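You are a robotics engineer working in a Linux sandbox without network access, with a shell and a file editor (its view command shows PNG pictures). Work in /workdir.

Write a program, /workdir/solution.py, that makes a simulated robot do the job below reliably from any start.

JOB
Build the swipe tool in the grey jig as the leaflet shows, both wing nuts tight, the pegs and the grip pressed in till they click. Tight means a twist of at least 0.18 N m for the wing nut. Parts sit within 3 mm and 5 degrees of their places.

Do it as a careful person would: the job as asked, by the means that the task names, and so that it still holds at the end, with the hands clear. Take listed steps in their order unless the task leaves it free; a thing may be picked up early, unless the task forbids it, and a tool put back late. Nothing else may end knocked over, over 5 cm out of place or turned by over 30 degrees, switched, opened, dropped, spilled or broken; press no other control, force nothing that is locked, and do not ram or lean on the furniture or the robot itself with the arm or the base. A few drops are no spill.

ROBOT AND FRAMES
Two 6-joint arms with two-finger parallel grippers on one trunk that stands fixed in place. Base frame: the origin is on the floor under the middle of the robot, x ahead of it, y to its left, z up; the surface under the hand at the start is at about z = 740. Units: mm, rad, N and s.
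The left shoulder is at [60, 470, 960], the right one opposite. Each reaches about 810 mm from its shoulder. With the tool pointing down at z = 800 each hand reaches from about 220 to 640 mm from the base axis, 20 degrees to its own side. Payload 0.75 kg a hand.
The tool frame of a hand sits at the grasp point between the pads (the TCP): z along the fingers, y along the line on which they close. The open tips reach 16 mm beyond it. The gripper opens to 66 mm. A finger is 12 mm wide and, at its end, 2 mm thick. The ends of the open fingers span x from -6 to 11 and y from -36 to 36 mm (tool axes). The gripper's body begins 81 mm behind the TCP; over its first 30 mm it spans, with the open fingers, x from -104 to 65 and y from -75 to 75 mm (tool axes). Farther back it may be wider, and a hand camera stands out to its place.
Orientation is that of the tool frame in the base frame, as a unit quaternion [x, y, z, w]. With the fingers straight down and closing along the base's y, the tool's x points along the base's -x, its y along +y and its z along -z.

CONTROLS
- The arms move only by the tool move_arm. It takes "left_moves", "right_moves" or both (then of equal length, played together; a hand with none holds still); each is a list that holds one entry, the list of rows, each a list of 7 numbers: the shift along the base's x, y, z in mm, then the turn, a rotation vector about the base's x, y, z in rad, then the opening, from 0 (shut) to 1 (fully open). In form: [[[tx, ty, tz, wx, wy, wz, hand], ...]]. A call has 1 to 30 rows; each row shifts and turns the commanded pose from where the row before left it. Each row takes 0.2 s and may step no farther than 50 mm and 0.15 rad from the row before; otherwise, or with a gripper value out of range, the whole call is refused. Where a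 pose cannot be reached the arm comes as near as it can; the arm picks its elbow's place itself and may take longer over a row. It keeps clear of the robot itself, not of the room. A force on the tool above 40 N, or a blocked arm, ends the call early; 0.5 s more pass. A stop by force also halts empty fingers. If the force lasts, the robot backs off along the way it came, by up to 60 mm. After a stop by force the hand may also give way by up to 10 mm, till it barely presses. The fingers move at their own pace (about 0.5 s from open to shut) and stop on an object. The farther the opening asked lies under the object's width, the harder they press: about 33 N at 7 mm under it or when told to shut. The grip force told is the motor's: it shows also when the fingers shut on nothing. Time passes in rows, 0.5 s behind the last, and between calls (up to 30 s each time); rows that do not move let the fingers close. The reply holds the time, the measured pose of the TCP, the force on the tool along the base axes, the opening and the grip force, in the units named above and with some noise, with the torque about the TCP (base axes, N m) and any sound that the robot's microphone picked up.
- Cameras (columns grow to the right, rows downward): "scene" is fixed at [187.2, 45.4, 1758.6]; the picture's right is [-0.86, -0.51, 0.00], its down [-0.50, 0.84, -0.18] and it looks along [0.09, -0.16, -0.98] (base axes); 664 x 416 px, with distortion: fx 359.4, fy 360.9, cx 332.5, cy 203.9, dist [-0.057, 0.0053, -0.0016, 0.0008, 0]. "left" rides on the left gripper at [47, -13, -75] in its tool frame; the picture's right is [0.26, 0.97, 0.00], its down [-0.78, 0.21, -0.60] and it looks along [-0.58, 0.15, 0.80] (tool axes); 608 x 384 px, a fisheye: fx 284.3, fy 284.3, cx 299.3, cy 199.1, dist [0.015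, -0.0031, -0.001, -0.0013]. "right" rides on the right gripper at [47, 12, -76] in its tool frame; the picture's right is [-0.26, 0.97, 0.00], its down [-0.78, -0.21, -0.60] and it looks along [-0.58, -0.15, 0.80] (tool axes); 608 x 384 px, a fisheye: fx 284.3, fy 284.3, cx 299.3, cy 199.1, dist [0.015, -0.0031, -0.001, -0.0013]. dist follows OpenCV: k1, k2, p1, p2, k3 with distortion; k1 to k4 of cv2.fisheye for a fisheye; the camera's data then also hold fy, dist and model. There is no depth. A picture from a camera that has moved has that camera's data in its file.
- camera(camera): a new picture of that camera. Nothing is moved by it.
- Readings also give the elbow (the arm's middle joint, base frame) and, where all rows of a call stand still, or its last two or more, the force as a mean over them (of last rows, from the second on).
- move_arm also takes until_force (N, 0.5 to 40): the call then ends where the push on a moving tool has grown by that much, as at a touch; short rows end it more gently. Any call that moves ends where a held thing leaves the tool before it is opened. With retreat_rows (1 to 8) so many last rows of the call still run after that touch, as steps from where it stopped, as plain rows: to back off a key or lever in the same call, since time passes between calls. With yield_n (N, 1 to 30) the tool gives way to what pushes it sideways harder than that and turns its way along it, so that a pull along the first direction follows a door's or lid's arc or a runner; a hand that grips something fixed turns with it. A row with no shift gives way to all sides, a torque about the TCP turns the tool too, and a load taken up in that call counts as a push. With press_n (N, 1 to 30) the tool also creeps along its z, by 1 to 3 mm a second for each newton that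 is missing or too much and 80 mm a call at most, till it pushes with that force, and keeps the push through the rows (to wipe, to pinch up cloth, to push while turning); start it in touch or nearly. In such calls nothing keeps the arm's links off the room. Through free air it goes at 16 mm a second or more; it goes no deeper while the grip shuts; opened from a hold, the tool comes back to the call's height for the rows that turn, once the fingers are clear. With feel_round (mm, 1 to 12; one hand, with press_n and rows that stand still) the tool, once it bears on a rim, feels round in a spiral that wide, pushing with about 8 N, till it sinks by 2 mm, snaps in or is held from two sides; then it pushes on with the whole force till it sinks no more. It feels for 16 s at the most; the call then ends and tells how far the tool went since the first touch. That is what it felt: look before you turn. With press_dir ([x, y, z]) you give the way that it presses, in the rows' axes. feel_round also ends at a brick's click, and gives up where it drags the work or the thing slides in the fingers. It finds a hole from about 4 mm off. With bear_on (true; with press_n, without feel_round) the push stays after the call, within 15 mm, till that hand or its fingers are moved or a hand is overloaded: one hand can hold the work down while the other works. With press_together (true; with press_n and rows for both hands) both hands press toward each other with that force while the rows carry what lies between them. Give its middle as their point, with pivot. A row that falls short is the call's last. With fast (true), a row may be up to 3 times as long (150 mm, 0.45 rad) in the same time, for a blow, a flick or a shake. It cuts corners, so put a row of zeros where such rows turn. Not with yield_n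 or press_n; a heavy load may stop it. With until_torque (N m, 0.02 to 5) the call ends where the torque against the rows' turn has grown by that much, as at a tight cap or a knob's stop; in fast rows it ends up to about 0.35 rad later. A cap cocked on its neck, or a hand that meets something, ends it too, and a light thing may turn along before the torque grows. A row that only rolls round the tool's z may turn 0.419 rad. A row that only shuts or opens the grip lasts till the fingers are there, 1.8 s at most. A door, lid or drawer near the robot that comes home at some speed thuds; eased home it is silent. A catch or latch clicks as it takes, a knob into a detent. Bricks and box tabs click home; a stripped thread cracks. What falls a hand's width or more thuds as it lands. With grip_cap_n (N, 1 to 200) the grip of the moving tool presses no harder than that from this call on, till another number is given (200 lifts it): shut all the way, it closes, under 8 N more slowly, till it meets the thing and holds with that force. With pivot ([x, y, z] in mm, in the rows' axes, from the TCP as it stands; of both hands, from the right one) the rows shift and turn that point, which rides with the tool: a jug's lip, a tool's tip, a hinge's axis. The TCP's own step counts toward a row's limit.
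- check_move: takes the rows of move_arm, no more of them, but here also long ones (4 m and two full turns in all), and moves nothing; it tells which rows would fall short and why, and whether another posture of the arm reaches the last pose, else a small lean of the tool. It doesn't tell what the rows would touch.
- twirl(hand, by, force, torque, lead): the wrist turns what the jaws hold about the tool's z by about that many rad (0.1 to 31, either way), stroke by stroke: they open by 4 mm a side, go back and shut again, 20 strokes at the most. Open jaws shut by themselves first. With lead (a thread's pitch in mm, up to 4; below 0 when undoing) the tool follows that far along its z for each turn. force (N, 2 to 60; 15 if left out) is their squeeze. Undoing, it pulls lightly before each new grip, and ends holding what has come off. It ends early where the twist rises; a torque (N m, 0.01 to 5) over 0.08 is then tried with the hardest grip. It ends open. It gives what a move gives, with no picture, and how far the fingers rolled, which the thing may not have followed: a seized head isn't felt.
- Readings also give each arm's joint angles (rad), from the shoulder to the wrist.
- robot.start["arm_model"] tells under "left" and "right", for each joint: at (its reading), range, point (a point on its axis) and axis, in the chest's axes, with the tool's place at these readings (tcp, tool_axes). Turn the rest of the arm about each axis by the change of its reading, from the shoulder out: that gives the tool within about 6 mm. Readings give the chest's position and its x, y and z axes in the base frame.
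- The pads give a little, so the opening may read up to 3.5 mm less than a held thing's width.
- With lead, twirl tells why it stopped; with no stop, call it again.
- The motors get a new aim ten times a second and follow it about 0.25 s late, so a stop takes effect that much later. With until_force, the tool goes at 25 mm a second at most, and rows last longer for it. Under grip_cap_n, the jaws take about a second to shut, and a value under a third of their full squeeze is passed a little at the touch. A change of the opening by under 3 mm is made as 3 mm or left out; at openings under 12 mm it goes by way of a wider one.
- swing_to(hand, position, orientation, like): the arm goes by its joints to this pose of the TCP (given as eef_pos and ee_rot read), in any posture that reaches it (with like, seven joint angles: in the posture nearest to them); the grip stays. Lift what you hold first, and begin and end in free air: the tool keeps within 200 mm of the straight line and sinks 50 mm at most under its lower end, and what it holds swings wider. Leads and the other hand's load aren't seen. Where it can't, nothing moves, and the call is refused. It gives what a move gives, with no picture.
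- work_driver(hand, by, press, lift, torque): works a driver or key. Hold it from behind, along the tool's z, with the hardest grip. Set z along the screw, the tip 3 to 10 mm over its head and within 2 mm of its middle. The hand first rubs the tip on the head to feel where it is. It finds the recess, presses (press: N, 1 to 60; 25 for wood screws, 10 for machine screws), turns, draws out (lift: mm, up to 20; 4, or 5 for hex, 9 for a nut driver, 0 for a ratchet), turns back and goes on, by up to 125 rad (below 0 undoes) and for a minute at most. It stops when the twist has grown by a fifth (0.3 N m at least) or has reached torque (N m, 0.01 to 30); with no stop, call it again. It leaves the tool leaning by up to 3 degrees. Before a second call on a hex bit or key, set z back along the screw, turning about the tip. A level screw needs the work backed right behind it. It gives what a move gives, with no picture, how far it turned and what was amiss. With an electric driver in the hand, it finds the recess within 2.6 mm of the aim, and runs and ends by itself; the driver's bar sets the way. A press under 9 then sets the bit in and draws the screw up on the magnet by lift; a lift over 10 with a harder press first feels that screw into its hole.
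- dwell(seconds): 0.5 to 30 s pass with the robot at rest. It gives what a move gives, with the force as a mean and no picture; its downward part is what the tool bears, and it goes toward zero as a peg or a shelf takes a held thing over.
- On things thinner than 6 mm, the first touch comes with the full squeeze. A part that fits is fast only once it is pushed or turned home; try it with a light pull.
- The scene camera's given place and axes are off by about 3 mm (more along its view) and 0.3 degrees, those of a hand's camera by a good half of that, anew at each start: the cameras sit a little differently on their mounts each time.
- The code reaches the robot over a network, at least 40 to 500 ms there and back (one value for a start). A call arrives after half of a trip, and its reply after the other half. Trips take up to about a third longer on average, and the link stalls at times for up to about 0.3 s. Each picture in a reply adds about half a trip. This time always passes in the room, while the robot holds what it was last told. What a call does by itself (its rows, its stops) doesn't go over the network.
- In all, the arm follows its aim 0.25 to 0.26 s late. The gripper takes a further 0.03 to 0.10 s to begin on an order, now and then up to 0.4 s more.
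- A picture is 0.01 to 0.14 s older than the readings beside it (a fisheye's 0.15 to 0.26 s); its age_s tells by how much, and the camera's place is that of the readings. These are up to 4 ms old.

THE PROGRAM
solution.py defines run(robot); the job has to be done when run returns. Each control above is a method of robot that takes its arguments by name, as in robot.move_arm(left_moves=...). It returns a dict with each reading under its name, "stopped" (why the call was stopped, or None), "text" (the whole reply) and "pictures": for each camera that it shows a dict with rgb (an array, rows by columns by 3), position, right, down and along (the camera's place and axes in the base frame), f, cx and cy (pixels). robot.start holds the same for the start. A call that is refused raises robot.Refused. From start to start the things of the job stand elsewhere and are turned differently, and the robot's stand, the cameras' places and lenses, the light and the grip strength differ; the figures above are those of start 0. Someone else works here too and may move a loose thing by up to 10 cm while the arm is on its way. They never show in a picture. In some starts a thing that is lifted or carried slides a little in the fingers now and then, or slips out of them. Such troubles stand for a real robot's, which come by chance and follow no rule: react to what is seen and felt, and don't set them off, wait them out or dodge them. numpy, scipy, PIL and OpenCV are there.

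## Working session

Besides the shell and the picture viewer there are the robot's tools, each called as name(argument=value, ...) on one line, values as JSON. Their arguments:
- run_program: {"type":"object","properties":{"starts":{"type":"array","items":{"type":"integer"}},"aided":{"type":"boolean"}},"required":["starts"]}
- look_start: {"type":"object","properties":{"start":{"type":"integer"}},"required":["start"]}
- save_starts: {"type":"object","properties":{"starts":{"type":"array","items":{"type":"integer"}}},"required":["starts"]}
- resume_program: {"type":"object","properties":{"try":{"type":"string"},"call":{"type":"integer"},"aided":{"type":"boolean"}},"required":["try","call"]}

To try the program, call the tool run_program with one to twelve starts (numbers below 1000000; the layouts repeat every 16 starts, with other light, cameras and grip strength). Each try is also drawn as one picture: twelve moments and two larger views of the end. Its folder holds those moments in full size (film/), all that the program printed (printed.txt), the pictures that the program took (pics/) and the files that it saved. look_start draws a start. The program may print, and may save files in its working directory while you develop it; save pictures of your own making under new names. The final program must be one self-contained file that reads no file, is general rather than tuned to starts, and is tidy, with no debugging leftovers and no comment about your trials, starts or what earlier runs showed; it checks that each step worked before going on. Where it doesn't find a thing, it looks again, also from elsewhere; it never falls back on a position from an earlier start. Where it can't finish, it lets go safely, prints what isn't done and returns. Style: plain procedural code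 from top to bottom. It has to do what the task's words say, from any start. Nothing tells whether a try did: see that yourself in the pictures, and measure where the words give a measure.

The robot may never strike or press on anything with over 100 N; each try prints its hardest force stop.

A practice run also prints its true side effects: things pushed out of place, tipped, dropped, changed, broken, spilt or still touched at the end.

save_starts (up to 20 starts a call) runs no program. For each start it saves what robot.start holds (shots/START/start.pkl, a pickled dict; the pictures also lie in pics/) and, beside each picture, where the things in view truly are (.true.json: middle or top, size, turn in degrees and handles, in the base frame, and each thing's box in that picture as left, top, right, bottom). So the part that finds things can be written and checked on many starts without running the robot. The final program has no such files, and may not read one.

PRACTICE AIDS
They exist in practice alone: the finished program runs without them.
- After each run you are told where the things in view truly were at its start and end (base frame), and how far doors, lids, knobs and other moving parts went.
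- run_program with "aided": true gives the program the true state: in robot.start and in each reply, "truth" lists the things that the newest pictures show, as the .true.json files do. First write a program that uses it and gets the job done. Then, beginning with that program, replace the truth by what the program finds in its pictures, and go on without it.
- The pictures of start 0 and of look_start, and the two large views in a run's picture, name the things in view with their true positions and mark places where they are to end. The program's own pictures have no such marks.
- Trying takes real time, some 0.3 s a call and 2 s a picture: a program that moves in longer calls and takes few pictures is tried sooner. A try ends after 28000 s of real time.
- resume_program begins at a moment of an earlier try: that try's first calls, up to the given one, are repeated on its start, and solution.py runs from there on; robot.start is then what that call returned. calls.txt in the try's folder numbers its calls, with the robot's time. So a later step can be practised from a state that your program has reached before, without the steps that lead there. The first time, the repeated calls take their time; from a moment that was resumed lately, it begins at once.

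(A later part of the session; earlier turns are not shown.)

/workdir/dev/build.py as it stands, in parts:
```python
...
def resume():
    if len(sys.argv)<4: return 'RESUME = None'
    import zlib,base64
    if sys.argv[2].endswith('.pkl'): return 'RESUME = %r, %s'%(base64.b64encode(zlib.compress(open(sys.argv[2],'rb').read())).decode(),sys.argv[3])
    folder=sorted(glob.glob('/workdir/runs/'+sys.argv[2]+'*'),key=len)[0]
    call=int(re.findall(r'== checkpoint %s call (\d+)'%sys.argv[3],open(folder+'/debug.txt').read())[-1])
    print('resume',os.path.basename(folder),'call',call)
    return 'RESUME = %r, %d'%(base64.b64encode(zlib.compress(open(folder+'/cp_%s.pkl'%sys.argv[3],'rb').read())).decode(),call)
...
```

```bash
cd /workdir/runs; grep -v '^         ~\|checkpoint\|push ' 035_start75/debug.txt | cut -c1-170 | head -110
```

```text
#91 v42 locate sheet l [-95 291 1] n 3 belief 2.56 (0.36 8.1 0.85) moved [0 -0 -1] tilt 1 true[-1 -0 0] tilt 0
#97 v45 locate rubber strip l [-80 233 0] n 3 belief 3.14 (0.38 8.0 0.95) moved [0 -0 -0] tilt 1 true[-0 0 -0] tilt 0
#103 v48 locate clamp bar l [-68 181 2] n 3 belief 2.79 (0.34 8.4 0.93) moved [0 0 -1] tilt 0 true[-0 -0 1] tilt 0
#110 v51 locate grip r [-101 -321 4] n 3 belief 2.85 (0.34 6.0 1.00) moved [-1 -56 -10] tilt 3 true[-1 0 -0] tilt 0
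#116 v54 locate wing nut r [-210 -93 -15] n 3 belief 1.69 (0.20 4.0 0.78) moved [-0 0 1] tilt 90 true[0 0 0] tilt 90
#122 v57 locate wing nut r [87 -76 -13] n 3 belief 2.51 (0.30 5.8 0.93) moved [1 1 -1] tilt 91 true[-0 1 0] tilt 90
#128 v60 locate peg r [33 -315 -14] n 3 belief 1.86 (0.22 3.7 0.83) moved [0 -0 0] tilt 91 true[-0 1 -0] tilt 90
#135 v63 locate peg r [-139 -337 -13] n 3 belief 2.27 (0.27 4.3 0.89) moved [-1 0 -1] tilt 89 true[-1 0 0] tilt 90
#141 v66 locate wing nut r [88 -76 -14] n 3 belief 2.53 (0.30 5.8 0.91) moved [-0 0 0] tilt 91 true[-0 1 0] tilt 90
#141 v66 plan r cost 18.8 loose lean 40>40 at [-4 -0 6] stage [-70 -62 -2]
#147 v67   hover share 0.70 match 0.23  [-0.2 0.3 -0.2 0.1 -0.0 1.2] true[0 0 0] tilt 90
   at grasp [-0.02 -0.21 -2.27 -0.04  0.2  -0.23]
   width 0.0 of 32.0
Trying again: the fingers have not got the wing nut properly.
#164 v70 locate wing nut r [88 -75 -14] n 3 belief 0.36 (0.05 1.1 0.36) moved [7 2 2] tilt 63 true[0 14 -2] tilt 118
#186 v80 locate wing nut r [88 -64 -11] n 3 belief 1.35 (0.22 4.2 0.62) moved [1 0 0] tilt 58 true[6 4 -4] tilt 118
#192 v83 locate wing nut r [88 -64 -11] n 6 belief 2.29 (0.30 8.0 0.80) moved [7 5 -4] tilt 118 true[0 -0 0] tilt 118
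#192 v83 plan r cost 29.3 loose lean 40>40 at [-3 -0 3] stage [-70 -62 -3]
#197 v84   hover share 0.87 match 0.33  [0.0 0.1 -0.1 -0.2 0.3 -0.0] true[0 -0 0] tilt 118
   at grasp [-1.72 -0.41 -2.24 -0.09  0.05 -0.05]
   width 0.6 of 32.0
Trying again: the fingers have not got the wing nut properly.
#213 v87 locate sheet l [-95 291 -0] n 3 belief 3.12 (0.37 8.1 0.94) moved [-0 -0 0] tilt 1 true[-1 -0 -0] tilt 0
#213 v87 == sheet [-95 291 0] loose  
#213 v87 plan l cost 2.6  lean 45>45 at [16 1 2] final
#217 v88   hover share 0.95 match 0.35  [-0.3 -0.4 -0.6 -0.4 -0.9 0.1] true[-0 0 1] tilt 0
   at grasp [-0.31 -0.87 -1.6  -0.19  0.41 -0.04]
   width 55.4 of 56.0
#222 v89   hand 0.88 0.30 3.9  [1.1 -0.1 0.2 -0.5 -0.2 -0.0] cal true[0 1 0] tilt 1
#226 v90   hand 0.81 0.34 4.5 SLID [-2.6 0.3 6.4 0.2 -5.0 0.9] cal true[0 -0 -1] tilt 4
#230 v91   hand 0.92 0.33 4.2  [0.3 -0.3 -0.0 -0.6 0.5 -1.1] cal true[-0 0 -0] tilt 2
#232 v91   over (0, 0) err 0.3 [-0.0 -0.2 25.6] tilt 0.1 yaw -0.1 F [-18 9 5] true[-0 0 -1] tilt 1
#240 v92   hand 0.80 0.28 3.3  [0.2 -0.2 -0.1 -0.1 1.2 -0.3] cal true[-0 0 -1] tilt 1
#240 v92   over down err 0.0 [-0.3 -0.2 18.5] tilt 1.2 yaw -0.2 F [-13 7 4] true[-0 0 -1] tilt 1
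#241 v92   over release err 0.0 [-0.6 -0.1 7.8] tilt 1.2 yaw -0.3 F [-14 7 6] true[-1 0 -0] tilt 1
#250 v95 locate sheet l [16 -0 9] n 3 belief 2.49 (0.30 6.1 0.86) moved [0 0 -8] tilt 17 true[-1 -0 0] tilt 17
#250 v95 == sheet [16 0 1] engaged h 4.9 
#256 v98 locate rubber strip l [-80 233 0] n 3 belief 2.59 (0.35 7.2 0.85) moved [0 0 0] tilt 3 true[-0 0 -0] tilt 0
#256 v98 == rubber strip [-80 233 0] loose  
#256 v98 plan l cost 1.6  lean 35>35 at [0 0 2] final
#261 v99   hover share 0.87 match 0.38  [-0.0 -0.4 0.3 0.1 0.3 0.2] true[-0 0 -1] tilt 0
   at grasp [-2.03 -1.22 -1.73 -0.11  0.22 -0.27]
   width 19.2 of 20.0
#269 v100   hand 0.84 0.35 4.0  [0.3 0.1 -0.2 -0.2 0.3 0.2] cal true[-1 -0 -0] tilt 0
#273 v101   hand 0.88 0.33 3.8  [-0.0 0.0 -0.5 -0.1 0.2 0.3] cal true[-1 -0 -1] tilt 4
#276 v102   hand 0.74 0.34 3.8  [0.0 0.1 -0.4 -0.1 0.1 0.3] cal true[0 -0 -1] tilt 4
#285 v102   over (0, 0) err 0.2 [-0.1 0.1 26.5] tilt 0.1 yaw -0.0 F [4 -3 3] true[-1 -0 -1] tilt 4
     felt [1.8 0.1 0.1 0.5]
#290 v103   hand 0.73 0.33 3.7  [-0.2 0.1 -0.3 -0.1 0.8 0.2] cal true[-1 -0 -0] tilt 4
#290 v103   over down err 0.0 [-0.5 -0.0 23.7] tilt 0.9 yaw 0.2 F [-16 10 6] true[-1 -0 -0] tilt 4
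#293 v104   hand 0.87 0.33 3.7  [0.0 0.0 -0.5 -0.1 0.2 0.2] cal true[-0 -0 -1] tilt 4
#295 v105   hand 0.81 0.37 4.1  [0.1 0.1 -0.3 -0.1 0.3 0.2] cal true[0 -0 -1] tilt 3
#302 v105   over (0, 0) err 0.5 [0.3 0.4 26.7] tilt 0.1 yaw -0.2 F [-1 1 3] true[-0 -1 -1] tilt 4
#310 v106   hand 0.77 0.34 3.3  [0.5 -0.0 -0.4 -0.2 0.6 0.1] cal true[-0 0 -1] tilt 4
#310 v106   over down err 0.0 [-0.5 0.3 19.6] tilt 0.2 yaw -0.0 F [-9 4 4] true[-0 0 -1] tilt 4
#311 v106   over release err 0.0 [-0.4 -0.3 11.2] tilt 0.5 yaw -0.3 F [-1 1 4] true[-1 0 -1] tilt 4
#320 v109 locate rubber strip l [-0 -0 13] n 3 belief 2.74 (0.39 5.2 0.99) moved [-0 1 -9] tilt 0 true[-0 -0 -1] tilt 0
#320 v109 == rubber strip [-1 0 4] engaged h 2.2 
#326 v112 locate clamp bar l [-67 181 1] n 3 belief 2.91 (0.35 8.5 0.90) moved [-0 0 0] tilt 0 true[-0 -1 1] tilt 0
#326 v112 == clamp bar [-67 181 1] loose  
#326 v112 plan l cost 1.5  lean 35>35 at [-0 -1 2] final
#331 v113   hover share 0.87 match 0.40  [-0.0 -0.3 -0.2 0.1 -0.3 -0.1] true[-0 -0 1] tilt 0
   at grasp [-1.24 -2.3  -1.14 -0.4   0.24 -0.18]
   width 21.0 of 22.0
#336 v114   hand 0.91 0.31 4.2  [-0.0 0.4 -0.0 -0.8 -0.3 -0.2] cal true[-0 1 1] tilt 0
#340 v115   hand 0.85 0.30 4.0  [-0.6 0.5 0.8 -1.1 -1.5 -0.3] cal true[0 1 2] tilt 1
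#344 v116   hand 0.81 0.28 3.8  [-0.5 0.5 0.7 -1.1 -1.6 -0.3] cal true[-0 0 1] tilt 2
#358 v116   over (0, 0) err 0.4 [-0.3 0.2 26.0] tilt 0.1 yaw -0.2 F [-5 3 2] true[0 0 1] tilt 2
#369 v117   hand 0.88 0.29 3.6  [-0.9 0.5 0.7 -1.0 -1.4 -0.1] cal true[-0 -0 2] tilt 2
#369 v117   over down err 0.0 [-0.8 0.7 17.5] tilt 0.4 yaw -0.4 F [-9 6 4] true[-0 -0 2] tilt 2
#370 v117   over release err 0.0 [-1.0 0.7 12.9] tilt 0.6 yaw -0.3 F [-4 3 3] true[0 -0 1] tilt 2
#380 v120 locate clamp bar l [-1 1 16] n 3 belief 2.30 (0.28 6.2 0.96) moved [1 -0 -8] tilt 0 true[-1 0 0] tilt 0
#380 v120 == clamp bar [-0 0 8] engaged h 4.8 
#388 v123 locate wing nut r [95 -59 -15] n 3 belief 2.44 (0.29 5.7 0.91) moved [16 14 1] tilt 90 true[-1 0 -0] tilt 90
#388 v123 == first wing nut [111 -45 -15] loose  
Trying again: no hand can take the wing nut where it lies.
#397 v126 locate wing nut r [111 -45 -15] n 3 belief 2.36 (0.28 5.5 0.85) moved [-1 -0 0] tilt 91 true[-0 1 -1] tilt 90
#397 v126 == first wing nut [110 -45 -14] loose  
#397 v126 plan r cost 42.5 loose lean 50>50 at [-5 4 -5] stage [-69 -62 -2]
#401 v127   hover share 0.93 match 0.34  [-0.1 -0.1 -0.0 0.2 0.2 0.4] true[0 1 -1] tilt 90
   at grasp [-1.03 -0.54 -0.92 -0.01 -0.3  -0.07]
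   width 0.0 of 33.9
Trying again: the fingers have not got the wing nut properly.
#415 v130 locate wing nut r [110 -45 -14] n 3 belief 1.56 (0.23 4.2 0.87) moved [7 2 -0] tilt 90 true[-1 -0 -0] tilt 90
#415 v130 == first wing nut [117 -43 -15] loose  
Trying again: no hand can take the wing nut where it lies.
#424 v133 locate wing nut r [117 -43 -15] n 3 belief 1.55 (0.23 4.2 0.88) moved [0 -0 -0] tilt 91 true[-2 -0 -0] tilt 90
#424 v133 == first wing nut [118 -43 -15] loose  
Trying again: no hand can take the wing nut where it lies.
#433 v136 locate wing nut r [118 -43 -15] n 3 belief 1.53 (0.23 4.2 0.87) moved [-1 -0 1] tilt 90 true[-1 -0 -1] tilt 90
#433 v136 == first wing nut [117 -43 -14] loose  
Trying again: no hand can take the wing nut where it lies.
#442 v139 locate wing nut r [117 -43 -14] n 3 belief 1.54 (0.23 4.2 0.89) moved [0 0 -0] tilt 90 true[-1 -0 -1] tilt 90
#442 v139 == first wing nut [117 -43 -14] loose  
Trying again: no hand can take the wing nut where it lies.
#451 v142 locate wing nut r [117 -43 -14] n 3 belief 1.49 (0.22 4.1 0.87) moved [0 0 -0] tilt 90 true[-1 -0 -1] tilt 90
#451 v142 == first wing nut [117 -43 -14] loose  
Trying again: no hand can take the wing nut where it lies.
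#460 v145 locate wing nut r [117 -43 -14] n 3 belief 1.53 (0.23 4.2 0.89) moved [0 0 -0] tilt 89 true[-1 -0 -0] tilt 90
#460 v145 == first wing nut [117 -43 -15] loose  
Trying again: no hand can take the wing nut where it lies.
#469 v148 locate wing nut r [117 -43 -15] n 3 belief 1.55 (0.23 4.2 0.88) moved [-0 -0 0] tilt 90 true[-1 -0 -0] tilt 90
#469 v148 == first wing nut [117 -43 -15] loose  
Trying again: no hand can take the wing nut where it lies.
#478 v151 locate wing nut r [117 -43 -15] n 3 belief 1.49 (0.22 4.1 0.88) moved [-0 -0 0] tilt 90 true[-1 0 -1] tilt 90
#478 v151 == first wing nut [117 -44 -14] loose  
```

```bash
cd /workdir/runs; ls -ld --time-style=full-iso 035_start*/debug.txt 035_start*/film.png | cut -c24-; for r in 64 66 72; do grep 'checkpoint s\|checkpoint stock' 035_start$r/debug.txt | tr '\n' ';' | sed 's/== checkpoint//g'; echo; done; grep -v '^         ~\|checkpoint\|push ' 035_start66/debug.txt | cut -c1-170 | awk '/== first wing nut/{f=1} f' | head -100
```

```text
t   28550 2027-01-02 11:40:23.459915291 +0000 035_start64/debug.txt
t 1364076 1970-01-01 00:00:00.000000000 +0000 035_start64/film.png
t   32451 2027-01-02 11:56:34.159950770 +0000 035_start66/debug.txt
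t 1230084 1970-01-01 00:00:00.000000000 +0000 035_start66/film.png
t   39440 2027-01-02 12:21:21.828005143 +0000 035_start72/debug.txt
t 1276664 1970-01-01 00:00:00.000000000 +0000 035_start72/film.png
t    9479 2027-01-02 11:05:58.027839801 +0000 035_start75/debug.txt
t 1251949 1970-01-01 00:00:00.000000000 +0000 035_start75/film.png
 stock call 142 t=434.5 cpu=102; s0 call 190 t=562.1 cpu=107; s1 call 250 t=703.5 cpu=113; s2 call 301 t=835.7 cpu=119; s3 call 685 t=1589.5 cpu=144; s4 call 1098 t=2444.8 cpu=178; s5 call 1200 t=2675.8 cpu=198; s6 call 1247 t=2786.2 cpu=205; s7 call 1298 t=2901.1 cpu=210;
 stock call 132 t=370.3 cpu=99; s0 call 264 t=661.6 cpu=121; s1 call 342 t=837.5 cpu=130; s2 call 439 t=1041.6 cpu=144;
 stock call 134 t=390.4 cpu=94; s0 call 231 t=601.5 cpu=106; s1 call 407 t=942.0 cpu=118; s2 call 458 t=1066.3 cpu=125; s3 call 850 t=1795.1 cpu=149; s4 call 1325 t=2698.6 cpu=177; s5 call 1713 t=3669.0 cpu=288;
#445 v132 == first wing nut [-198 -206 -14] loose  
#445 v132 plan r cost 8.4 loose lean 20>50 at [0 -0 9] stage [-70 -62 2]
#449 v133   hover share 0.71 match 0.21  [0.3 0.1 -0.3 0.0 -0.1 -0.4] true[-1 0 -0] tilt 90
   at grasp [-0.15 -0.09 -0.91 -0.04 -0.15  0.26]
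   width 30.6 of 32.1
     felt [0.1 2.2 0.1 -0.3 -0.0]
   put [ 2.47  0.91  0.52  0.07 -0.46 -0.28]
#471 v136 locate wing nut r [-67 -61 2] n 3 belief 2.04 (0.26 5.2 0.76) moved [-4 1 -2] tilt 1 true[-1 -0 -0] tilt 0
#471 v136 == first wing nut [-71 -59 0] loose  
#471 v136 plan r cost 0.6  lean 25>25 at [0 0 13] final
#475 v137   hover share 0.73 match 0.25  [-0.1 0.1 -0.1 0.2 -0.4 1.8] true[-1 -0 0] tilt 0
   at grasp [-0.93 -0.17 -1.81 -0.06 -0.01 -0.  ]
   width 30.6 of 32
#483 v138   hand 0.82 0.29 3.0  [-0.1 -0.1 -0.3 0.2 -1.6 0.4] cal true[-0 0 0] tilt 1
#485 v139   hand 0.78 0.19 2.1  [0.0 -0.1 -0.2 0.1 -0.7 0.1] cal true[-1 0 -0] tilt 2
#488 v140   hand 0.72 0.18 1.8  [-0.3 -0.1 -0.1 0.2 -1.8 0.1] cal true[-1 0 0] tilt 1
#491 v140   over (0, 0) err 0.2 [-0.0 -0.1 28.0] tilt 0.2 yaw 19.9 F [0 1 5] true[-0 0 0] tilt 2
#500 v141   hand 0.62 0.15 1.6  [0.3 -0.1 0.2 -0.2 -0.2 0.4] cal true[-1 0 -1] tilt 0
#500 v141   over down err 0.0 [-0.1 0.0 17.5] tilt 1.7 yaw 19.5 F [-3 -3 4] true[-1 0 -1] tilt 0
#501 v141   over release err 0.0 [-0.0 0.2 17.0] tilt 1.6 yaw 19.4 F [1 2 4] true[0 0 0] tilt 0
#510 v144 locate wing nut r [-0 -36 26] n 3 belief 2.36 (0.28 5.1 0.84) moved [0 -0 -0] tilt 1 true[0 0 0] tilt 0
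#510 v144 == first wing nut [-0 -36 26] engaged h 16.7 
#527 v144   stroke r lean 20 q2 0.71 idle 40 span 225/225 down 2 worst [2.1 3.6 1.6] tq -2 5 -0 1 11 -3 -0 10 -3 4 7 -1
      nut match 0.29 z 16.3 turned 185-0 cal true[-0 0 -0] tilt 0
#550 v145   stroke r lean 20 q2 0.71 idle 40 span 220/220 down 3 worst [2.0 5.1 2.0] tq -4 5 11 6 -2 -3 -3 -3 8 9 4
      nut match 0.27 z 15.8 turned 180-14 cal true[-1 0 0] tilt 0
#574 v146   stroke r lean 20 q2 0.71 idle 41 span 235/235 down 3 worst [1.3 3.5 1.5] tq 3 -1 -2 -2 1 13 12 10 -4 10 4 3
      nut match 0.31 z 15.3 turned 194-4 cal true[-0 1 -0] tilt 0
#598 v147   stroke r lean 20 q2 0.71 idle 40 span 225/225 down 3 worst [2.3 3.7 1.7] tq 11 2 4 6 7 -4 -0 2 0 -4 12 -3
      nut match 0.30 z 14.9 turned 185-3 cal true[0 0 0] tilt 0
#622 v148   stroke r lean 20 q2 0.70 idle 42 span 225/225 down 3 worst [1.6 4.6 1.7] tq -1 1 -3 7 1 -2 4 2 -2 -4 -7 -4
      nut match 0.22 z 14.2 turned 183-38 cal true[0 0 -0] tilt 0
#642 v149   stroke r lean 20 q2 0.73 idle 39 span 160/255 down 3 worst [2.9 6.3 2.2] tq 2 -2 5 4 -1 -5 2 -2
      nut match 0.27 z 13.7 turned 121-41 cal true[-0 1 0] tilt 0
#658 v150   stroke r lean 32 q2 0.96 idle 24 span 80/294 down 3 worst [2.1 2.1 5.0] tq -6 8 11 6
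      nut match 0.19 z 13.9 turned 56-20 cal true[0 1 0] tilt 0
#674 v151   stroke r lean 20 q2 0.77 idle 40 span 80/310 down 4 worst [1.8 3.9 5.3] tq -1 1 3 8
      nut match 0.24 z 13.8 turned 40-17 cal true[-1 -0 0] tilt 0
#692 v152   stroke r lean 20 q2 0.76 idle 43 span 160/300 down 2 worst [2.6 4.2 3.5] tq -3 1 3 8 -2 9 2 3
      nut match 0.26 z 13.5 turned 117-1 cal true[0 0 1] tilt 0
#719 v153   stroke r lean 36 q2 1.03 idle 27 span 297/297 down 3 worst [2.0 3.4 3.8] tq 9 10 7 -4 0 7 9 -7 10 5 -6 9 2 -8 14
      nut match 0.23 z 13.0 turned 270-34 cal true[-0 1 1] tilt 0
#733 v154   stroke r lean 20 q2 0.78 idle 40 span 40/305 down 3 worst [1.8 1.3 5.4] tq 9 7
      nut match 0.28 z 12.9 turned 0-0 cal true[0 -0 1] tilt 0
#747 v155   stroke r lean 20 q2 0.77 idle 40 span 60/305 down 3 worst [1.4 2.9 4.0] tq 2 9 6
      nut match 0.25 z 12.9 turned 20-7 cal true[-0 -0 1] tilt 0
#761 v156   stroke r lean 20 q2 0.77 idle 43 span 60/295 down 3 worst [1.7 4.4 4.3] tq 1 6 -3
      nut match 0.25 z 12.9 turned 17-14 cal true[-0 0 1] tilt 0
#775 v157   stroke r lean 20 q2 0.77 idle 41 span 80/290 down 2 worst [1.2 6.6 3.3] tq -0 -0 -1 -4
      nut match 0.29 z 12.8 turned 39-25 cal true[-0 0 0] tilt 0
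#790 v158   stroke r lean 20 q2 0.77 idle 40 span 80/275 down 3 worst [1.3 5.0 2.3] tq 7 11 3 2
      nut match 0.28 z 12.8 turned 40-0 cal true[-0 0 0] tilt 0
#814 v159   stroke r lean 20 q2 0.72 idle 43 span 240/240 down 4 worst [2.0 3.8 2.1] tq -3 10 11 6 -4 8 -3 4 -1 0 10 14
      nut match 0.31 z 12.4 turned 197-4 cal true[0 1 1] tilt 0
#840 v160   stroke r lean 20 q2 0.73 idle 40 span 225/225 down 5 worst [2.8 3.8 3.6] tq 11 5 12 5 4 8 3 2 -1 4 2 5
      nut match 0.05 z 11.8 turned 185-51 cal true[-1 1 1] tilt 0
#852 v164 locate wing nut r [0 -36 21] n 3 belief 2.06 (0.25 4.4 0.86) moved [0 0 1] tilt 0 true[-1 0 1] tilt 0
#862 v164   stroke r lean 20 q2 0.76 idle 39 span 80/300 down 3 worst [2.6 5.1 3.4] tq 8 2 1 -1
      nut match 0.24 z 11.8 turned 41-15 cal true[-0 0 0] tilt 0
#875 v165   stroke r lean 20 q2 0.76 idle 40 span 60/275 down 2 worst [0.8 5.6 4.0] tq 9 6 10
      nut match 0.30 z 11.8 turned 20-14 cal true[-0 0 0] tilt 0
#889 v166   stroke r lean 20 q2 0.76 idle 41 span 60/270 down 3 worst [1.7 5.3 3.1] tq 10 1 0
      nut match 0.30 z 11.8 turned 19-17 cal true[-0 0 0] tilt 0
#903 v167   stroke r lean 20 q2 0.76 idle 43 span 80/270 down 2 worst [1.7 4.8 1.6] tq -1 7 -2 4
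      nut match 0.29 z 11.9 turned 37-6 cal true[-0 0 0] tilt 0
#925 v168   stroke r lean 20 q2 0.72 idle 42 span 240/240 down 2 worst [2.4 3.3 2.9] tq 7 -2 10 -1 -2 -3 8 0 4 11 10 6
      nut match 0.26 z 11.3 turned 198-5 cal true[-0 1 1] tilt 0
#950 v169   stroke r lean 20 q2 0.71 idle 39 span 225/225 down 4 worst [2.0 3.7 2.7] tq 10 8 -0 5 -6 -2 2 5 1 11 10 -0
      nut match 0.32 z 10.8 turned 186-4 cal true[-1 0 0] tilt 0
#974 v170   stroke r lean 20 q2 0.72 idle 41 span 225/225 down 3 worst [1.1 3.6 3.4] tq -2 -1 1 1 9 4 5 9 6 12 6 9
      nut match 0.28 z 10.6 turned 184-9 cal true[-0 1 0] tilt 0
#993 v171   stroke r lean 20 q2 0.73 idle 41 span 76/230 down 5 worst [1.5 0.6 1.0] tq 3 9 21 28 52
      nut match 0.25 z 10.7 turned 35-8 cal true[-0 1 0] tilt 0
#1011 v172   stroke r lean 20 q2 0.73 idle 42 span 64/112 down 2 worst [3.4 3.0 4.3] tq -2 -1 -2 -1 6 2 17 12
      nut match 0.25 z 10.7 turned 22-22 cal true[0 0 0] tilt 0
#1024 v173   stroke r lean 20 q2 0.72 idle 42 span 60/205 down 2 worst [1.2 1.4 0.7] tq 6 1 44
      nut match 0.27 z 10.7 turned 18-11 cal true[-0 0 0] tilt 0
Trying again: stopped in row 4 (right hand): the held thing left the tool.
#1057 v177 locate wing nut r [0 -36 20] n 3 belief 2.37 (0.28 4.8 0.87) moved [-0 0 -0] tilt 1 true[-0 1 0] tilt 0
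#1057 v177 == first wing nut [-0 -36 20] engaged h 10.6 
#1066 v177   stroke r lean 20 q2 0.72 idle 43 span 60/195 down 6 worst [3.0 3.6 4.1] tq 3 2 -8 -2 8 28 21 25 12 5 -2 -8 15
      nut match 0.23 z 10.4 turned 17-14 cal true[-1 1 1] tilt 0
#1079 v178   stroke r lean 36 q2 1.02 idle 21 span 40/291 down 2 worst [3.1 1.5 5.7] tq 2 30
      nut match 0.26 z 10.9 turned 19-12 cal true[0 1 0] tilt 0
#1093 v179   stroke r lean 36 q2 1.02 idle 28 span 40/298 down 4 worst [2.2 2.8 2.0] tq 10 45
      nut match 0.25 z 10.9 turned 12-11 cal true[0 1 0] tilt 0
Trying again: stopped in row 4 (right hand): the held thing left the tool.
#1123 v183 locate wing nut r [-1 -36 20] n 3 belief 2.18 (0.26 4.4 0.81) moved [1 -0 -0] tilt 0 true[0 -0 0] tilt 0
#1123 v183 == first wing nut [0 -36 20] engaged h 10.6 
#1134 v183   stroke r lean 32 q2 0.96 idle 23 span 40/293 down 8 worst [2.9 2.7 3.7] tq -6 -4 2 2 3 28 5 13
      nut match 0.22 z 10.7 turned 17-17 cal true[0 0 0] tilt 0
#1150 v184   stroke r lean 32 q2 0.95 idle 23 span 80/293 down 4 worst [2.7 6.4 3.5] tq 0 17 0 -5
      nut match 0.29 z 10.7 turned 57-54 cal true[0 0 0] tilt 0
Trying again: stopped in row 4 (right hand): the held thing left the tool.
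#1184 v188 locate wing nut r [-0 -36 20] n 3 belief 2.15 (0.26 4.3 0.82) moved [-0 0 -0] tilt 1 true[-1 1 0] tilt 0
#1184 v188 == first wing nut [-0 -36 20] engaged h 10.8 
#1197 v188   stroke r lean 28 q2 0.85 idle 23 span 116/293 down 4 worst [2.9 6.4 3.2] tq -8 15 -12 -10 3 -6 -7 2 -2 -2 16 9 9 36 23 -7 12 7 -6
      nut match 0.08 z 10.6 turned 93-74 cal true[-0 0 0] tilt 0
#1209 v192 locate wing nut r [0 -36 20] n 3 belief 2.27 (0.27 4.5 0.86) moved [-0 -0 0] tilt 1 true[-0 1 0] tilt 0
#1220 v192   stroke r lean 28 q2 0.86 idle 24 span 60/294 down 4 worst [3.0 3.2 3.7] tq 10 4 22
```

```bash
cd /workdir/runs; grep -v 'checkpoint\|push ' 035_start66/debug.txt | cut -c1-330 | awk '/^#993/{f=1} f' | grep -v 'nut match' | head -60
```

```text
#993 v171   stroke r lean 20 q2 0.73 idle 41 span 76/230 down 5 worst [1.5 0.6 1.0] tq 3 9 21 28 52
         ~ 0:[-1.5 0.2 3.9]-6 0:[-1.0 0.1 1.5]-6 0:[0.4 -0.4 1.8]2 0:[0.8 -0.4 1.3]2 0:[0.7 -0.3 0.9]-0 20:[-0.6 -0.6 -0.9]3 20:[0.8 -0.1 -0.5]9 20:[1.1 -0.2 0.5]21 8:[1.5 -0.0 0.7]28 8:[1.4 -0.2 1.0]52
#1011 v172   stroke r lean 20 q2 0.73 idle 42 span 64/112 down 2 worst [3.4 3.0 4.3] tq -2 -1 -2 -1 6 2 17 12
         ~ 0:[-1.9 0.8 4.8]1 0:[-1.7 0.0 0.9]-7 8:[1.3 -0.1 1.6]-2 8:[0.8 0.1 -0.1]-1 8:[0.9 0.0 -1.8]-2 8:[-0.0 -0.6 -2.4]-1 8:[-0.9 -2.4 -2.7]6 8:[-1.9 -3.0 -2.8]2 8:[-1.8 -2.9 -3.0]17 8:[-3.4 -2.3 -4.3]12
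#1024 v173   stroke r lean 20 q2 0.72 idle 42 span 60/205 down 2 worst [1.2 1.4 0.7] tq 6 1 44
         ~ 0:[-0.7 -0.5 5.5]-1 0:[-2.4 -0.5 -0.2]-5 20:[-0.2 -0.5 -0.7]6 20:[1.2 -0.8 -0.3]1 20:[0.1 -1.4 -0.5]44
Trying again: stopped in row 4 (right hand): the held thing left the tool.
#1057 v177 locate wing nut r [0 -36 20] n 3 belief 2.37 (0.28 4.8 0.87) moved [-0 0 -0] tilt 1 true[-0 1 0] tilt 0
#1057 v177 == first wing nut [-0 -36 20] engaged h 10.6 
#1066 v177   stroke r lean 20 q2 0.72 idle 43 span 60/195 down 6 worst [3.0 3.6 4.1] tq 3 2 -8 -2 8 28 21 25 12 5 -2 -8 15
         ~ 0:[-2.7 0.5 3.6]5 0:[1.6 -0.8 4.0]-4 0:[0.1 -0.0 0.4]4 8:[0.5 0.5 -0.2]3 8:[-0.8 0.6 -1.0]2 8:[-0.9 0.3 -1.0]-8 8:[-0.3 -0.1 -0.9]-2 8:[-0.1 -1.3 -0.7]8 8:[-0.0 -1.6 -0.7]28 8:[-1.2 -1.8 -1.3]21 8:[-2.6 -1.6 -2.5]25 8:[-0.5 -3.6 -2.3]12 8:[-0.7 -2.7 -1.2]5 0:[0.4 -0.1 7.4]6 0:[0.4 0.1 2.8]0 0:[-0.7 -0.1 -0.6]-6 20:[-2
#1079 v178   stroke r lean 36 q2 1.02 idle 21 span 40/291 down 2 worst [3.1 1.5 5.7] tq 2 30
         ~ 0:[-0.4 -1.3 5.5]-9 0:[-0.8 -1.1 0.8]1 20:[1.2 -1.5 1.7]2 20:[3.1 -0.4 5.7]30
#1093 v179   stroke r lean 36 q2 1.02 idle 28 span 40/298 down 4 worst [2.2 2.8 2.0] tq 10 45
         ~ 0:[-0.5 -0.3 4.4]-4 0:[0.9 -0.1 3.3]5 0:[1.0 0.5 2.8]-3 0:[0.6 0.7 0.9]-8 20:[0.8 -1.2 1.0]10 20:[2.2 -2.8 2.0]45
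Trying again: stopped in row 4 (right hand): the held thing left the tool.
#1123 v183 locate wing nut r [-1 -36 20] n 3 belief 2.18 (0.26 4.4 0.81) moved [1 -0 -0] tilt 0 true[0 -0 0] tilt 0
#1123 v183 == first wing nut [0 -36 20] engaged h 10.6 
#1134 v183   stroke r lean 32 q2 0.96 idle 23 span 40/293 down 8 worst [2.9 2.7 3.7] tq -6 -4 2 2 3 28 5 13
         ~ 0:[0.6 -0.9 4.7]8 0:[0.4 -0.2 3.2]5 0:[-0.6 -0.1 -0.3]3 8:[-1.5 0.3 -1.1]-6 8:[-0.4 -0.2 -1.5]-4 8:[0.1 0.5 -1.0]2 8:[0.1 0.2 -1.0]2 8:[0.4 -0.9 -1.1]3 8:[-0.8 -2.1 -1.1]28 0:[-0.1 -0.0 5.8]-8 0:[-0.3 0.6 2.1]-3 0:[0.5 1.0 1.9]-8 0:[0.4 1.0 1.4]-8 0:[-0.3 0.8 -0.3]-5 20:[-0.3 -2.1 -1.0]5 20:[-2.9 -2.7 -3.7]13
#1150 v184   stroke r lean 32 q2 0.95 idle 23 span 80/293 down 4 worst [2.7 6.4 3.5] tq 0 17 0 -5
         ~ 0:[0.3 0.2 5.1]6 0:[-0.3 0.3 3.0]-5 0:[-0.2 -0.1 1.9]-9 0:[0.3 -0.3 -0.1]-10 20:[0.7 -1.7 -0.3]0 20:[-2.0 -2.6 -2.0]17 20:[-2.7 -0.8 -3.5]0 20:[-0.7 6.4 -2.4]-5
Trying again: stopped in row 4 (right hand): the held thing left the tool.
#1184 v188 locate wing nut r [-0 -36 20] n 3 belief 2.15 (0.26 4.3 0.82) moved [-0 0 -0] tilt 1 true[-1 1 0] tilt 0
#1184 v188 == first wing nut [-0 -36 20] engaged h 10.8 
#1197 v188   stroke r lean 28 q2 0.85 idle 23 span 116/293 down 4 worst [2.9 6.4 3.2] tq -8 15 -12 -10 3 -6 -7 2 -2 -2 16 9 9 36 23 -7 12 7 -6
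         ~ 0:[0.7 -1.3 7.7]-8 0:[-1.1 -0.3 0.5]2 20:[0.4 -2.4 -0.1]-8 20:[-2.4 -1.3 -3.2]15 20:[-2.2 0.5 -3.2]-12 20:[1.4 2.6 -0.0]-10 20:[0.6 1.7 0.1]3 20:[-0.0 1.8 1.0]-6 20:[0.4 -2.4 2.4]-7 20:[0.6 -0.6 2.0]2 20:[0.4 -0.7 0.7]-2 20:[-0.0 -1.2 -0.0]-2 20:[-2.7 -1.6 -2.1]16 20:[-1.4 -1.0 -2.3]9 0:[-0.7 -1.6 5.8]9 0:[-1.8 -1.7 0
#1209 v192 locate wing nut r [0 -36 20] n 3 belief 2.27 (0.27 4.5 0.86) moved [-0 -0 0] tilt 1 true[-0 1 0] tilt 0
#1220 v192   stroke r lean 28 q2 0.86 idle 24 span 60/294 down 4 worst [3.0 3.2 3.7] tq 10 4 22
         ~ 0:[-0.7 -1.1 4.8]-10 0:[0.3 0.2 3.0]1 0:[0.5 0.6 1.5]0 0:[-0.8 0.1 -1.8]1 20:[-0.4 -1.8 -1.7]10 20:[-2.7 -3.2 -2.4]4 20:[-3.0 -1.7 -3.7]22
#1232 v196 locate wing nut r [0 -36 20] n 3 belief 1.86 (0.22 4.3 0.77) moved [-3 -11 6] tilt 5 true[-0 -0 1] tilt 3
Trying again: the wing nut is not to be seen on its stud.
#1242 v199 locate wing nut r [-3 -47 25] n 3 belief 1.77 (0.21 4.1 0.71) moved [0 -0 0] tilt 3 true[-0 -0 1] tilt 3
#1242 v199 == first wing nut [-3 -47 25] loose  
#1242 v199 plan r cost 0.7  lean 28>25 at [0 0 13] final
#1247 v200   hover share 0.73 match 0.19  [-0.3 0.1 0.0 -0.1 -0.5 -0.1] true[-0 -0 0] tilt 3
   at grasp [ 0.49 -0.13 -2.66 -0.35 -0.03  0.14]
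   width 30.6 of 32
#1253 v201   hand 0.83 0.26 2.8 SLID [3.3 0.1 0.9 -0.6 12.1 0.0] cal true[-0 1 -0] tilt 15
#1255 v202   hand 0.50 0.13 1.3 SLID [3.7 0.1 4.2 -2.5 27.4 5.3] cal true[-0 -1 4] tilt 11
Trying again: stopped in row 5 (right hand): the held thing left the tool.
#1267 v205 locate wing nut r [-79 -85 29] n 3 belief 0.33 (0.05 0.9 0.31) moved [-1 9 -26] tilt 55 true[27 7 22] tilt 3
#1293 v217 locate wing nut l [31 111 -11] n 3 belief 0.45 (0.05 1.0 0.49) moved [-8 6 3] tilt 87 true[-77 -186 33] tilt 3
#1301 v220 locate wing nut r [-55 -108 -3] n 3 belief 0.36 (0.05 1.0 0.32) moved [5 2 -0] tilt 122 true[27 35 30] tilt 4
#1307 v223 locate wing nut r [-98 10 10] n 3 belief 0.59 (0.08 1.6 0.41) moved [1 4 -1] tilt 67 true[70 -61 18] tilt 3
#1313 v226 locate wing nut r [-14 -89 10] n 3 belief 0.37 (0.05 1.0 0.32) moved [-16 -3 -3] tilt 88 true[31 -42 27] tilt 4
#1371 v254 locate wing nut r [177 -40 7] n 1 belief 0.63 (0.15 1.7 0.42) moved [-6 -3 -2] tilt 86 true[-171 -89 28] tilt 4
#1377 v257 locate wing nut r [-19 -136 2] n 3 belief 0.38 (0.05 0.9 0.33) moved [7 0 -3] tilt 62 true[-28 -4 27] tilt 4
#1384 v260 locate wing nut r [-32 -18 6] n 3 belief 0.32 (0.05 0.8 0.30) moved [8 -4 1] tilt 128 true[-17 -106 18] tilt 3
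#1390 v263 locate wing nut r [169 -118 -1] n 3 belief 0.44 (0.05 1.0 0.35) moved [-3 -3 -3] tilt 82 true[-207 -6 29] tilt 3
Trying again: a wing nut is nowhere to be seen.
#1399 v266 locate wing nut r [-168 -292 -14] n 3 belief 1.86 (0.22 4.4 0.79) moved [1 0 -0] tilt 90 true[-1 0 1] tilt 90
#1399 v266 == first wing nut [-167 -292 -15] loose  
#1399 v266 plan r cost 9.4 loose lean 20>50 at [-3 0 10] stage [-70 -62 2]
#1403 v267   hover share 0.78 match 0.26  [-0.4 0.4 -0.1 0.2 0.0 0.0] true[-0 -0 1] tilt 90
   at grasp [ 0.02 -1.32 -0.86 -0.22 -0.22  0.08]
   width 30.6 of 32.0
     felt [-0.2 0.1 0.0 0.2]
   put [ 6.21  5.03  8.37  0.15 -1.72  0.9 ]
#1426 v270 locate wing nut r [-64 -57 10] n 3 belief 0.17 (0.04 0.7 0.22) moved [10 -8 -9] tilt 128 true[-43 20 -4] tilt 118
```

```bash
cd /workdir/runs; grep -v '^         ~\|checkpoint\|push \|  hand \|felt\|nut match\|over ' 035_start72/debug.txt | cut -c1-150 | awk '/== first peg/{f=1} f' | head -120
```

```text
#1331 v199 == first peg [29 -318 -14] loose  
#1331 v199 plan r cost 4.3  lean 31>60 at [0 0 14] final
   at grasp [-0.33 -0.37  1.39 -3.52  1.32  7.91]
   width 12.4 of 14
Trying again: the peg sits badly in the fingers.
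   put [ 0.33 -0.92  7.33  0.52 -2.56  7.97]
#1368 v204 locate peg r [-118 -170 -5] n 3 belief 0.55 (0.11 1.8 0.39) moved [0 4 -3] tilt 111 true[-3 -1 7] tilt 90
#1393 v216 locate peg r [-27 68 6] n 3 belief 0.39 (0.07 1.1 0.33) moved [-0 1 3] tilt 75 true[-90 -231 -8] tilt 90
#1400 v219 locate peg l [22 83 2] n 3 belief 0.31 (0.09 1.5 0.29) moved [-0 -1 1] tilt 83 true[-139 -250 -3] tilt 90
#1407 v222 locate peg r [-137 -25 7] n 3 belief 0.39 (0.09 1.5 0.33) moved [2 4 -1] tilt 94 true[20 -144 -7] tilt 90
#1414 v225 locate peg l [-109 125 -2] n 3 belief 0.19 (0.04 0.7 0.23) moved [3 1 -1] tilt 120 true[-9 -293 1] tilt 90
#1478 v255 locate peg r [209 -125 -8] n 3 belief 0.36 (0.10 1.7 0.32) moved [4 3 10] tilt 107 true[-330 -40 -3] tilt 90
#1486 v258 locate peg l [17 106 2] n 3 belief 0.30 (0.08 1.0 0.29) moved [3 6 0] tilt 65 true[-140 -275 -1] tilt 90
#1494 v261 locate peg r [26 -72 2] n 3 belief 0.64 (0.15 2.1 0.42) moved [-2 -0 -5] tilt 90 true[-141 -90 3] tilt 90
#1501 v264 locate peg r [53 0 7] n 3 belief 0.51 (0.10 1.4 0.38) moved [-5 8 1] tilt 94 true[-168 -173 -8] tilt 90
#1507 v267 locate peg r [205 -111 -9] n 3 belief 0.42 (0.05 0.9 0.46) moved [0 -4 -2] tilt 113 true[-321 -52 10] tilt 90
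Trying again: a peg is nowhere to be seen.
#1517 v270 locate peg r [-184 -258 -15] n 3 belief 2.32 (0.28 4.7 0.84) moved [-0 -0 0] tilt 91 true[-1 1 0] tilt 90
#1517 v270 == first peg [-184 -259 -14] loose  
#1517 v270 plan r cost 3.0  lean 31>60 at [0 0 14] final
   at grasp [-0.42 -0.4   0.9   2.61  1.31  7.32]
   width 12.4 of 14
Trying again: the peg has slid in the fingers.
   restart in drive [5.2 12.3 -14.9 -55.0 56.2 -83.2]
#1576 v278 locate peg r [-23 -84 80] n 3 belief 0.00 (0.00 0.0 0.50) moved [-2 -10 -3] tilt 71 true[-88 -76 -76] tilt 90
#1600 v290 locate peg r [-136 -125 -14] n 3 belief 2.21 (0.27 4.4 0.84) moved [1 0 0] tilt 91 true[-1 0 -0] tilt 90
#1606 v293 locate peg r [-108 -176 -13] n 3 belief 0.81 (0.10 1.8 0.48) moved [3 1 4] tilt 177 true[-8 9 6] tilt 90
#1612 v296 locate peg r [-108 -176 -13] n 6 belief 0.69 (0.08 2.0 0.44) moved [3 2 4] tilt 176 true[-8 8 6] tilt 90
#1619 v299 locate peg l [-146 124 -8] n 3 belief 0.65 (0.12 1.7 0.43) moved [-2 2 -4] tilt 72 true[10 -252 -1] tilt 90
#1625 v302 locate peg l [47 99 -8] n 3 belief 0.30 (0.08 1.3 0.29) moved [-6 3 3] tilt 169 true[-179 -226 -13] tilt 90
#1632 v305 locate peg r [209 -123 0] n 3 belief 0.42 (0.08 1.4 0.34) moved [-1 -5 -8] tilt 114 true[-320 -41 7] tilt 90
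#1639 v308 locate peg l [-139 112 1] n 3 belief 0.20 (0.04 0.7 0.24) moved [8 8 -6] tilt 90 true[-8 -247 -9] tilt 90
#1645 v311 locate peg l [24 93 -2] n 3 belief 0.25 (0.10 1.3 0.26) moved [-2 -3 6] tilt 72 true[-160 -211 -17] tilt 90
#1645 v311 == first peg [-135 -125 -14] loose  
#1645 v311 plan r cost 11.4 loose lean 0>1 at [-1 -0 11] stage [-69 -62 -2]
   at grasp [ 0.42 -0.36 -3.16  0.06 -0.09 -0.02]
   width 30.2 of 37.3
   put [ 0.87  1.    0.01  0.09 -0.12  0.23]
#1674 v315 locate peg r [-69 -61 -2] n 3 belief 2.89 (0.37 5.5 0.94) moved [-2 2 0] tilt 90 true[-1 0 -0] tilt 90
#1674 v315 == first peg [-70 -59 -2] loose  
#1674 v315 plan r cost 2.5  lean 30>60 at [0 0 14] final
   at grasp [-0.52 -1.43 -0.03 -0.01 -0.14 -0.44]
   width 12.4 of 14
#1713 v323 locate peg r [1 -80 10] n 3 belief 2.08 (0.35 3.9 0.77) moved [-0 -1 0] tilt 1 true[1 -0 0] tilt 0
#1713 v323 == first peg [0 -82 11] engaged h -0.5 fast
#1776 v353 locate peg r [53 -2 8] n 3 belief 0.28 (0.07 1.2 0.28) moved [-7 6 0] tilt 166 true[-46 -87 -3] tilt 0
#1782 v356 locate peg r [210 -130 -6] n 3 belief 0.34 (0.10 1.8 0.31) moved [3 6 7] tilt 108 true[-212 43 6] tilt 0
#1788 v359 locate peg r [199 -106 -6] n 3 belief 0.53 (0.09 1.5 0.38) moved [-5 -3 -4] tilt 143 true[-196 25 16] tilt 0
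#1797 v362 locate peg l [-251 388 -12] n 3 belief 0.30 (0.08 1.4 0.29) moved [-8 8 -3] tilt 90 true[263 -475 23] tilt 0
Trying again: a peg is nowhere to be seen.
#1863 v392 locate peg r [200 -69 7] n 3 belief 0.53 (0.12 1.5 0.39) moved [-1 4 0] tilt 54 true[-201 -18 3] tilt 0
#1869 v395 locate peg r [197 -125 -8] n 3 belief 0.66 (0.08 1.3 0.51) moved [7 0 -3] tilt 110 true[-203 44 17] tilt 0
#1878 v398 locate peg l [-233 374 -11] n 3 belief 0.12 (0.06 1.0 0.18) moved [10 1 -1] tilt 93 true[229 -457 20] tilt 0
Trying again: a peg is nowhere to be seen.
#1944 v428 locate peg r [197 -68 -7] n 3 belief 0.59 (0.10 1.7 0.41) moved [-0 -2 -2] tilt 116 true[-195 -11 15] tilt 0
#1950 v431 locate peg r [16 -83 3] n 3 belief 0.39 (0.09 1.2 0.33) moved [6 -2 8] tilt 11 true[-22 3 -1] tilt 0
#1956 v434 locate peg r [53 15 7] n 3 belief 0.47 (0.08 1.4 0.36) moved [3 12 1] tilt 96 true[-55 -107 -0] tilt 0
#1963 v437 locate peg l [155 209 4] n 3 belief 0.54 (0.10 1.5 0.39) moved [-4 5 1] tilt 67 true[-151 -300 5] tilt 0
Trying again: a peg is nowhere to be seen.
#2029 v467 locate peg r [-178 -64 -4] n 3 belief 0.56 (0.09 1.4 0.40) moved [-0 0 -7] tilt 90 true[63 -100 12] tilt 90
#2035 v470 locate peg r [205 -126 -8] n 3 belief 0.66 (0.09 1.2 0.46) moved [-1 -0 -2] tilt 68 true[-206 45 19] tilt 0
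#2041 v473 locate peg r [222 -147 0] n 3 belief 0.48 (0.09 1.5 0.37) moved [3 -2 -5] tilt 93 true[-225 63 12] tilt 0
#2047 v476 locate peg r [192 -106 -11] n 3 belief 0.21 (0.06 1.0 0.24) moved [-1 1 -0] tilt 116 true[-190 25 18] tilt 0
#2053 v479 locate peg r [191 -68 -3] n 3 belief 0.36 (0.09 1.3 0.32) moved [2 11 -4] tilt 71 true[-194 -24 16] tilt 0
Trying again: a peg is nowhere to be seen.
#2117 v509 locate peg l [22 78 1] n 3 belief 0.15 (0.09 1.3 0.20) moved [-0 0 2] tilt 106 true[-21 -158 4] tilt 0
#2124 v512 locate peg r [202 -76 4] n 3 belief 0.68 (0.11 1.5 0.44) moved [0 -0 -2] tilt 66 true[-203 -10 7] tilt 0
#2131 v515 locate peg r [-177 -69 -9] n 3 belief 0.61 (0.09 1.2 0.41) moved [0 -0 -3] tilt 63 true[61 -95 13] tilt 90
#2137 v518 locate peg r [0 -102 -3] n 3 belief 0.51 (0.12 1.4 0.38) moved [-1 1 -1] tilt 88 true[-3 19 12] tilt 0
Trying again: a peg is nowhere to be seen.
#2201 v548 locate peg l [43 118 -13] n 3 belief 0.21 (0.06 1.1 0.24) moved [2 -2 7] tilt 166 true[-44 -199 11] tilt 0
#2207 v551 locate peg l [178 101 12] n 3 belief 0.52 (0.11 1.7 0.38) moved [2 -2 3] tilt 15 true[-178 -183 -4] tilt 0
#2214 v554 locate peg r [22 -82 -3] n 3 belief 0.49 (0.10 1.4 0.37) moved [-0 -8 1] tilt 81 true[-23 4 10] tilt 0
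#2222 v557 locate peg l [-251 390 -7] n 3 belief 0.27 (0.08 1.3 0.27) moved [-5 5 -6] tilt 91 true[258 -473 22] tilt 0
Trying again: a peg is nowhere to be seen.
#2288 v587 locate peg r [-178 -8 -11] n 3 belief 0.39 (0.07 1.2 0.33) moved [-4 7 1] tilt 113 true[65 -166 9] tilt 90
#2294 v590 locate peg r [-163 -100 -1] n 3 belief 0.47 (0.08 1.0 0.36) moved [-7 -3 4] tilt 20 true[54 -64 1] tilt 90
#2300 v593 locate peg r [-181 -42 -12] n 3 belief 0.38 (0.08 1.4 0.33) moved [4 -7 2] tilt 87 true[63 -115 11] tilt 90
#2308 v596 locate peg l [163 109 -6] n 3 belief 0.27 (0.09 1.6 0.28) moved [0 -1 -3] tilt 153 true[-165 -190 14] tilt 0
Trying again: a peg is nowhere to be seen.
#2374 v626 locate peg r [201 -68 7] n 3 belief 0.70 (0.15 1.9 0.44) moved [-1 2 -1] tilt 55 true[-203 -18 4] tilt 0
#2380 v629 locate peg r [-182 -37 -2] n 3 belief 0.19 (0.07 1.2 0.23) moved [5 8 -10] tilt 87 true[63 -134 12] tilt 90
#2386 v632 locate peg r [-160 -103 -1] n 3 belief 0.44 (0.08 1.4 0.35) moved [3 -4 -1] tilt 100 true[46 -61 1] tilt 90
#2392 v635 locate peg r [53 5 7] n 3 belief 0.31 (0.06 0.8 0.29) moved [5 1 -3] tilt 70 true[-59 -92 5] tilt 0
Trying again: a peg is nowhere to be seen.
#2457 v665 locate peg r [22 -83 1] n 3 belief 0.47 (0.11 1.6 0.36) moved [0 -7 -4] tilt 88 true[-23 4 10] tilt 0
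#2465 v668 locate peg l [177 99 11] n 3 belief 1.23 (0.21 2.6 0.59) moved [-6 1 -4] tilt 60 true[-174 -183 2] tilt 0
#2467 v669 locate peg l [177 99 11] n 4 belief 0.89 (0.20 2.9 0.50) moved [-6 2 -4] tilt 59 true[-174 -184 2] tilt 0
#2474 v672 locate peg r [207 -121 -9] n 3 belief 0.54 (0.13 1.7 0.39) moved [-1 -8 8] tilt 56 true[-210 47 11] tilt 0
#2482 v675 locate peg l [102 362 -10] n 3 belief 0.16 (0.07 1.2 0.21) moved [6 -1 -1] tilt 70 true[-107 -442 20] tilt 0
Trying again: a peg is nowhere to be seen.
#2548 v705 locate peg r [206 -79 3] n 3 belief 0.49 (0.11 1.5 0.37) moved [-2 1 -1] tilt 69 true[-205 -9 7] tilt 0
#2557 v708 locate peg l [178 99 9] n 3 belief 0.33 (0.10 1.7 0.31) moved [1 -1 1] tilt 167 true[-180 -181 -5] tilt 0
#2565 v711 locate peg r [190 -10 5] n 3 belief 0.60 (0.13 1.7 0.41) moved [-1 1 -1] tilt 56 true[-192 -76 6] tilt 0
#2572 v714 locate peg l [23 78 -0] n 3 belief 0.20 (0.09 1.5 0.24) moved [-2 3 5] tilt 83 true[-22 -166 4] tilt 0
```

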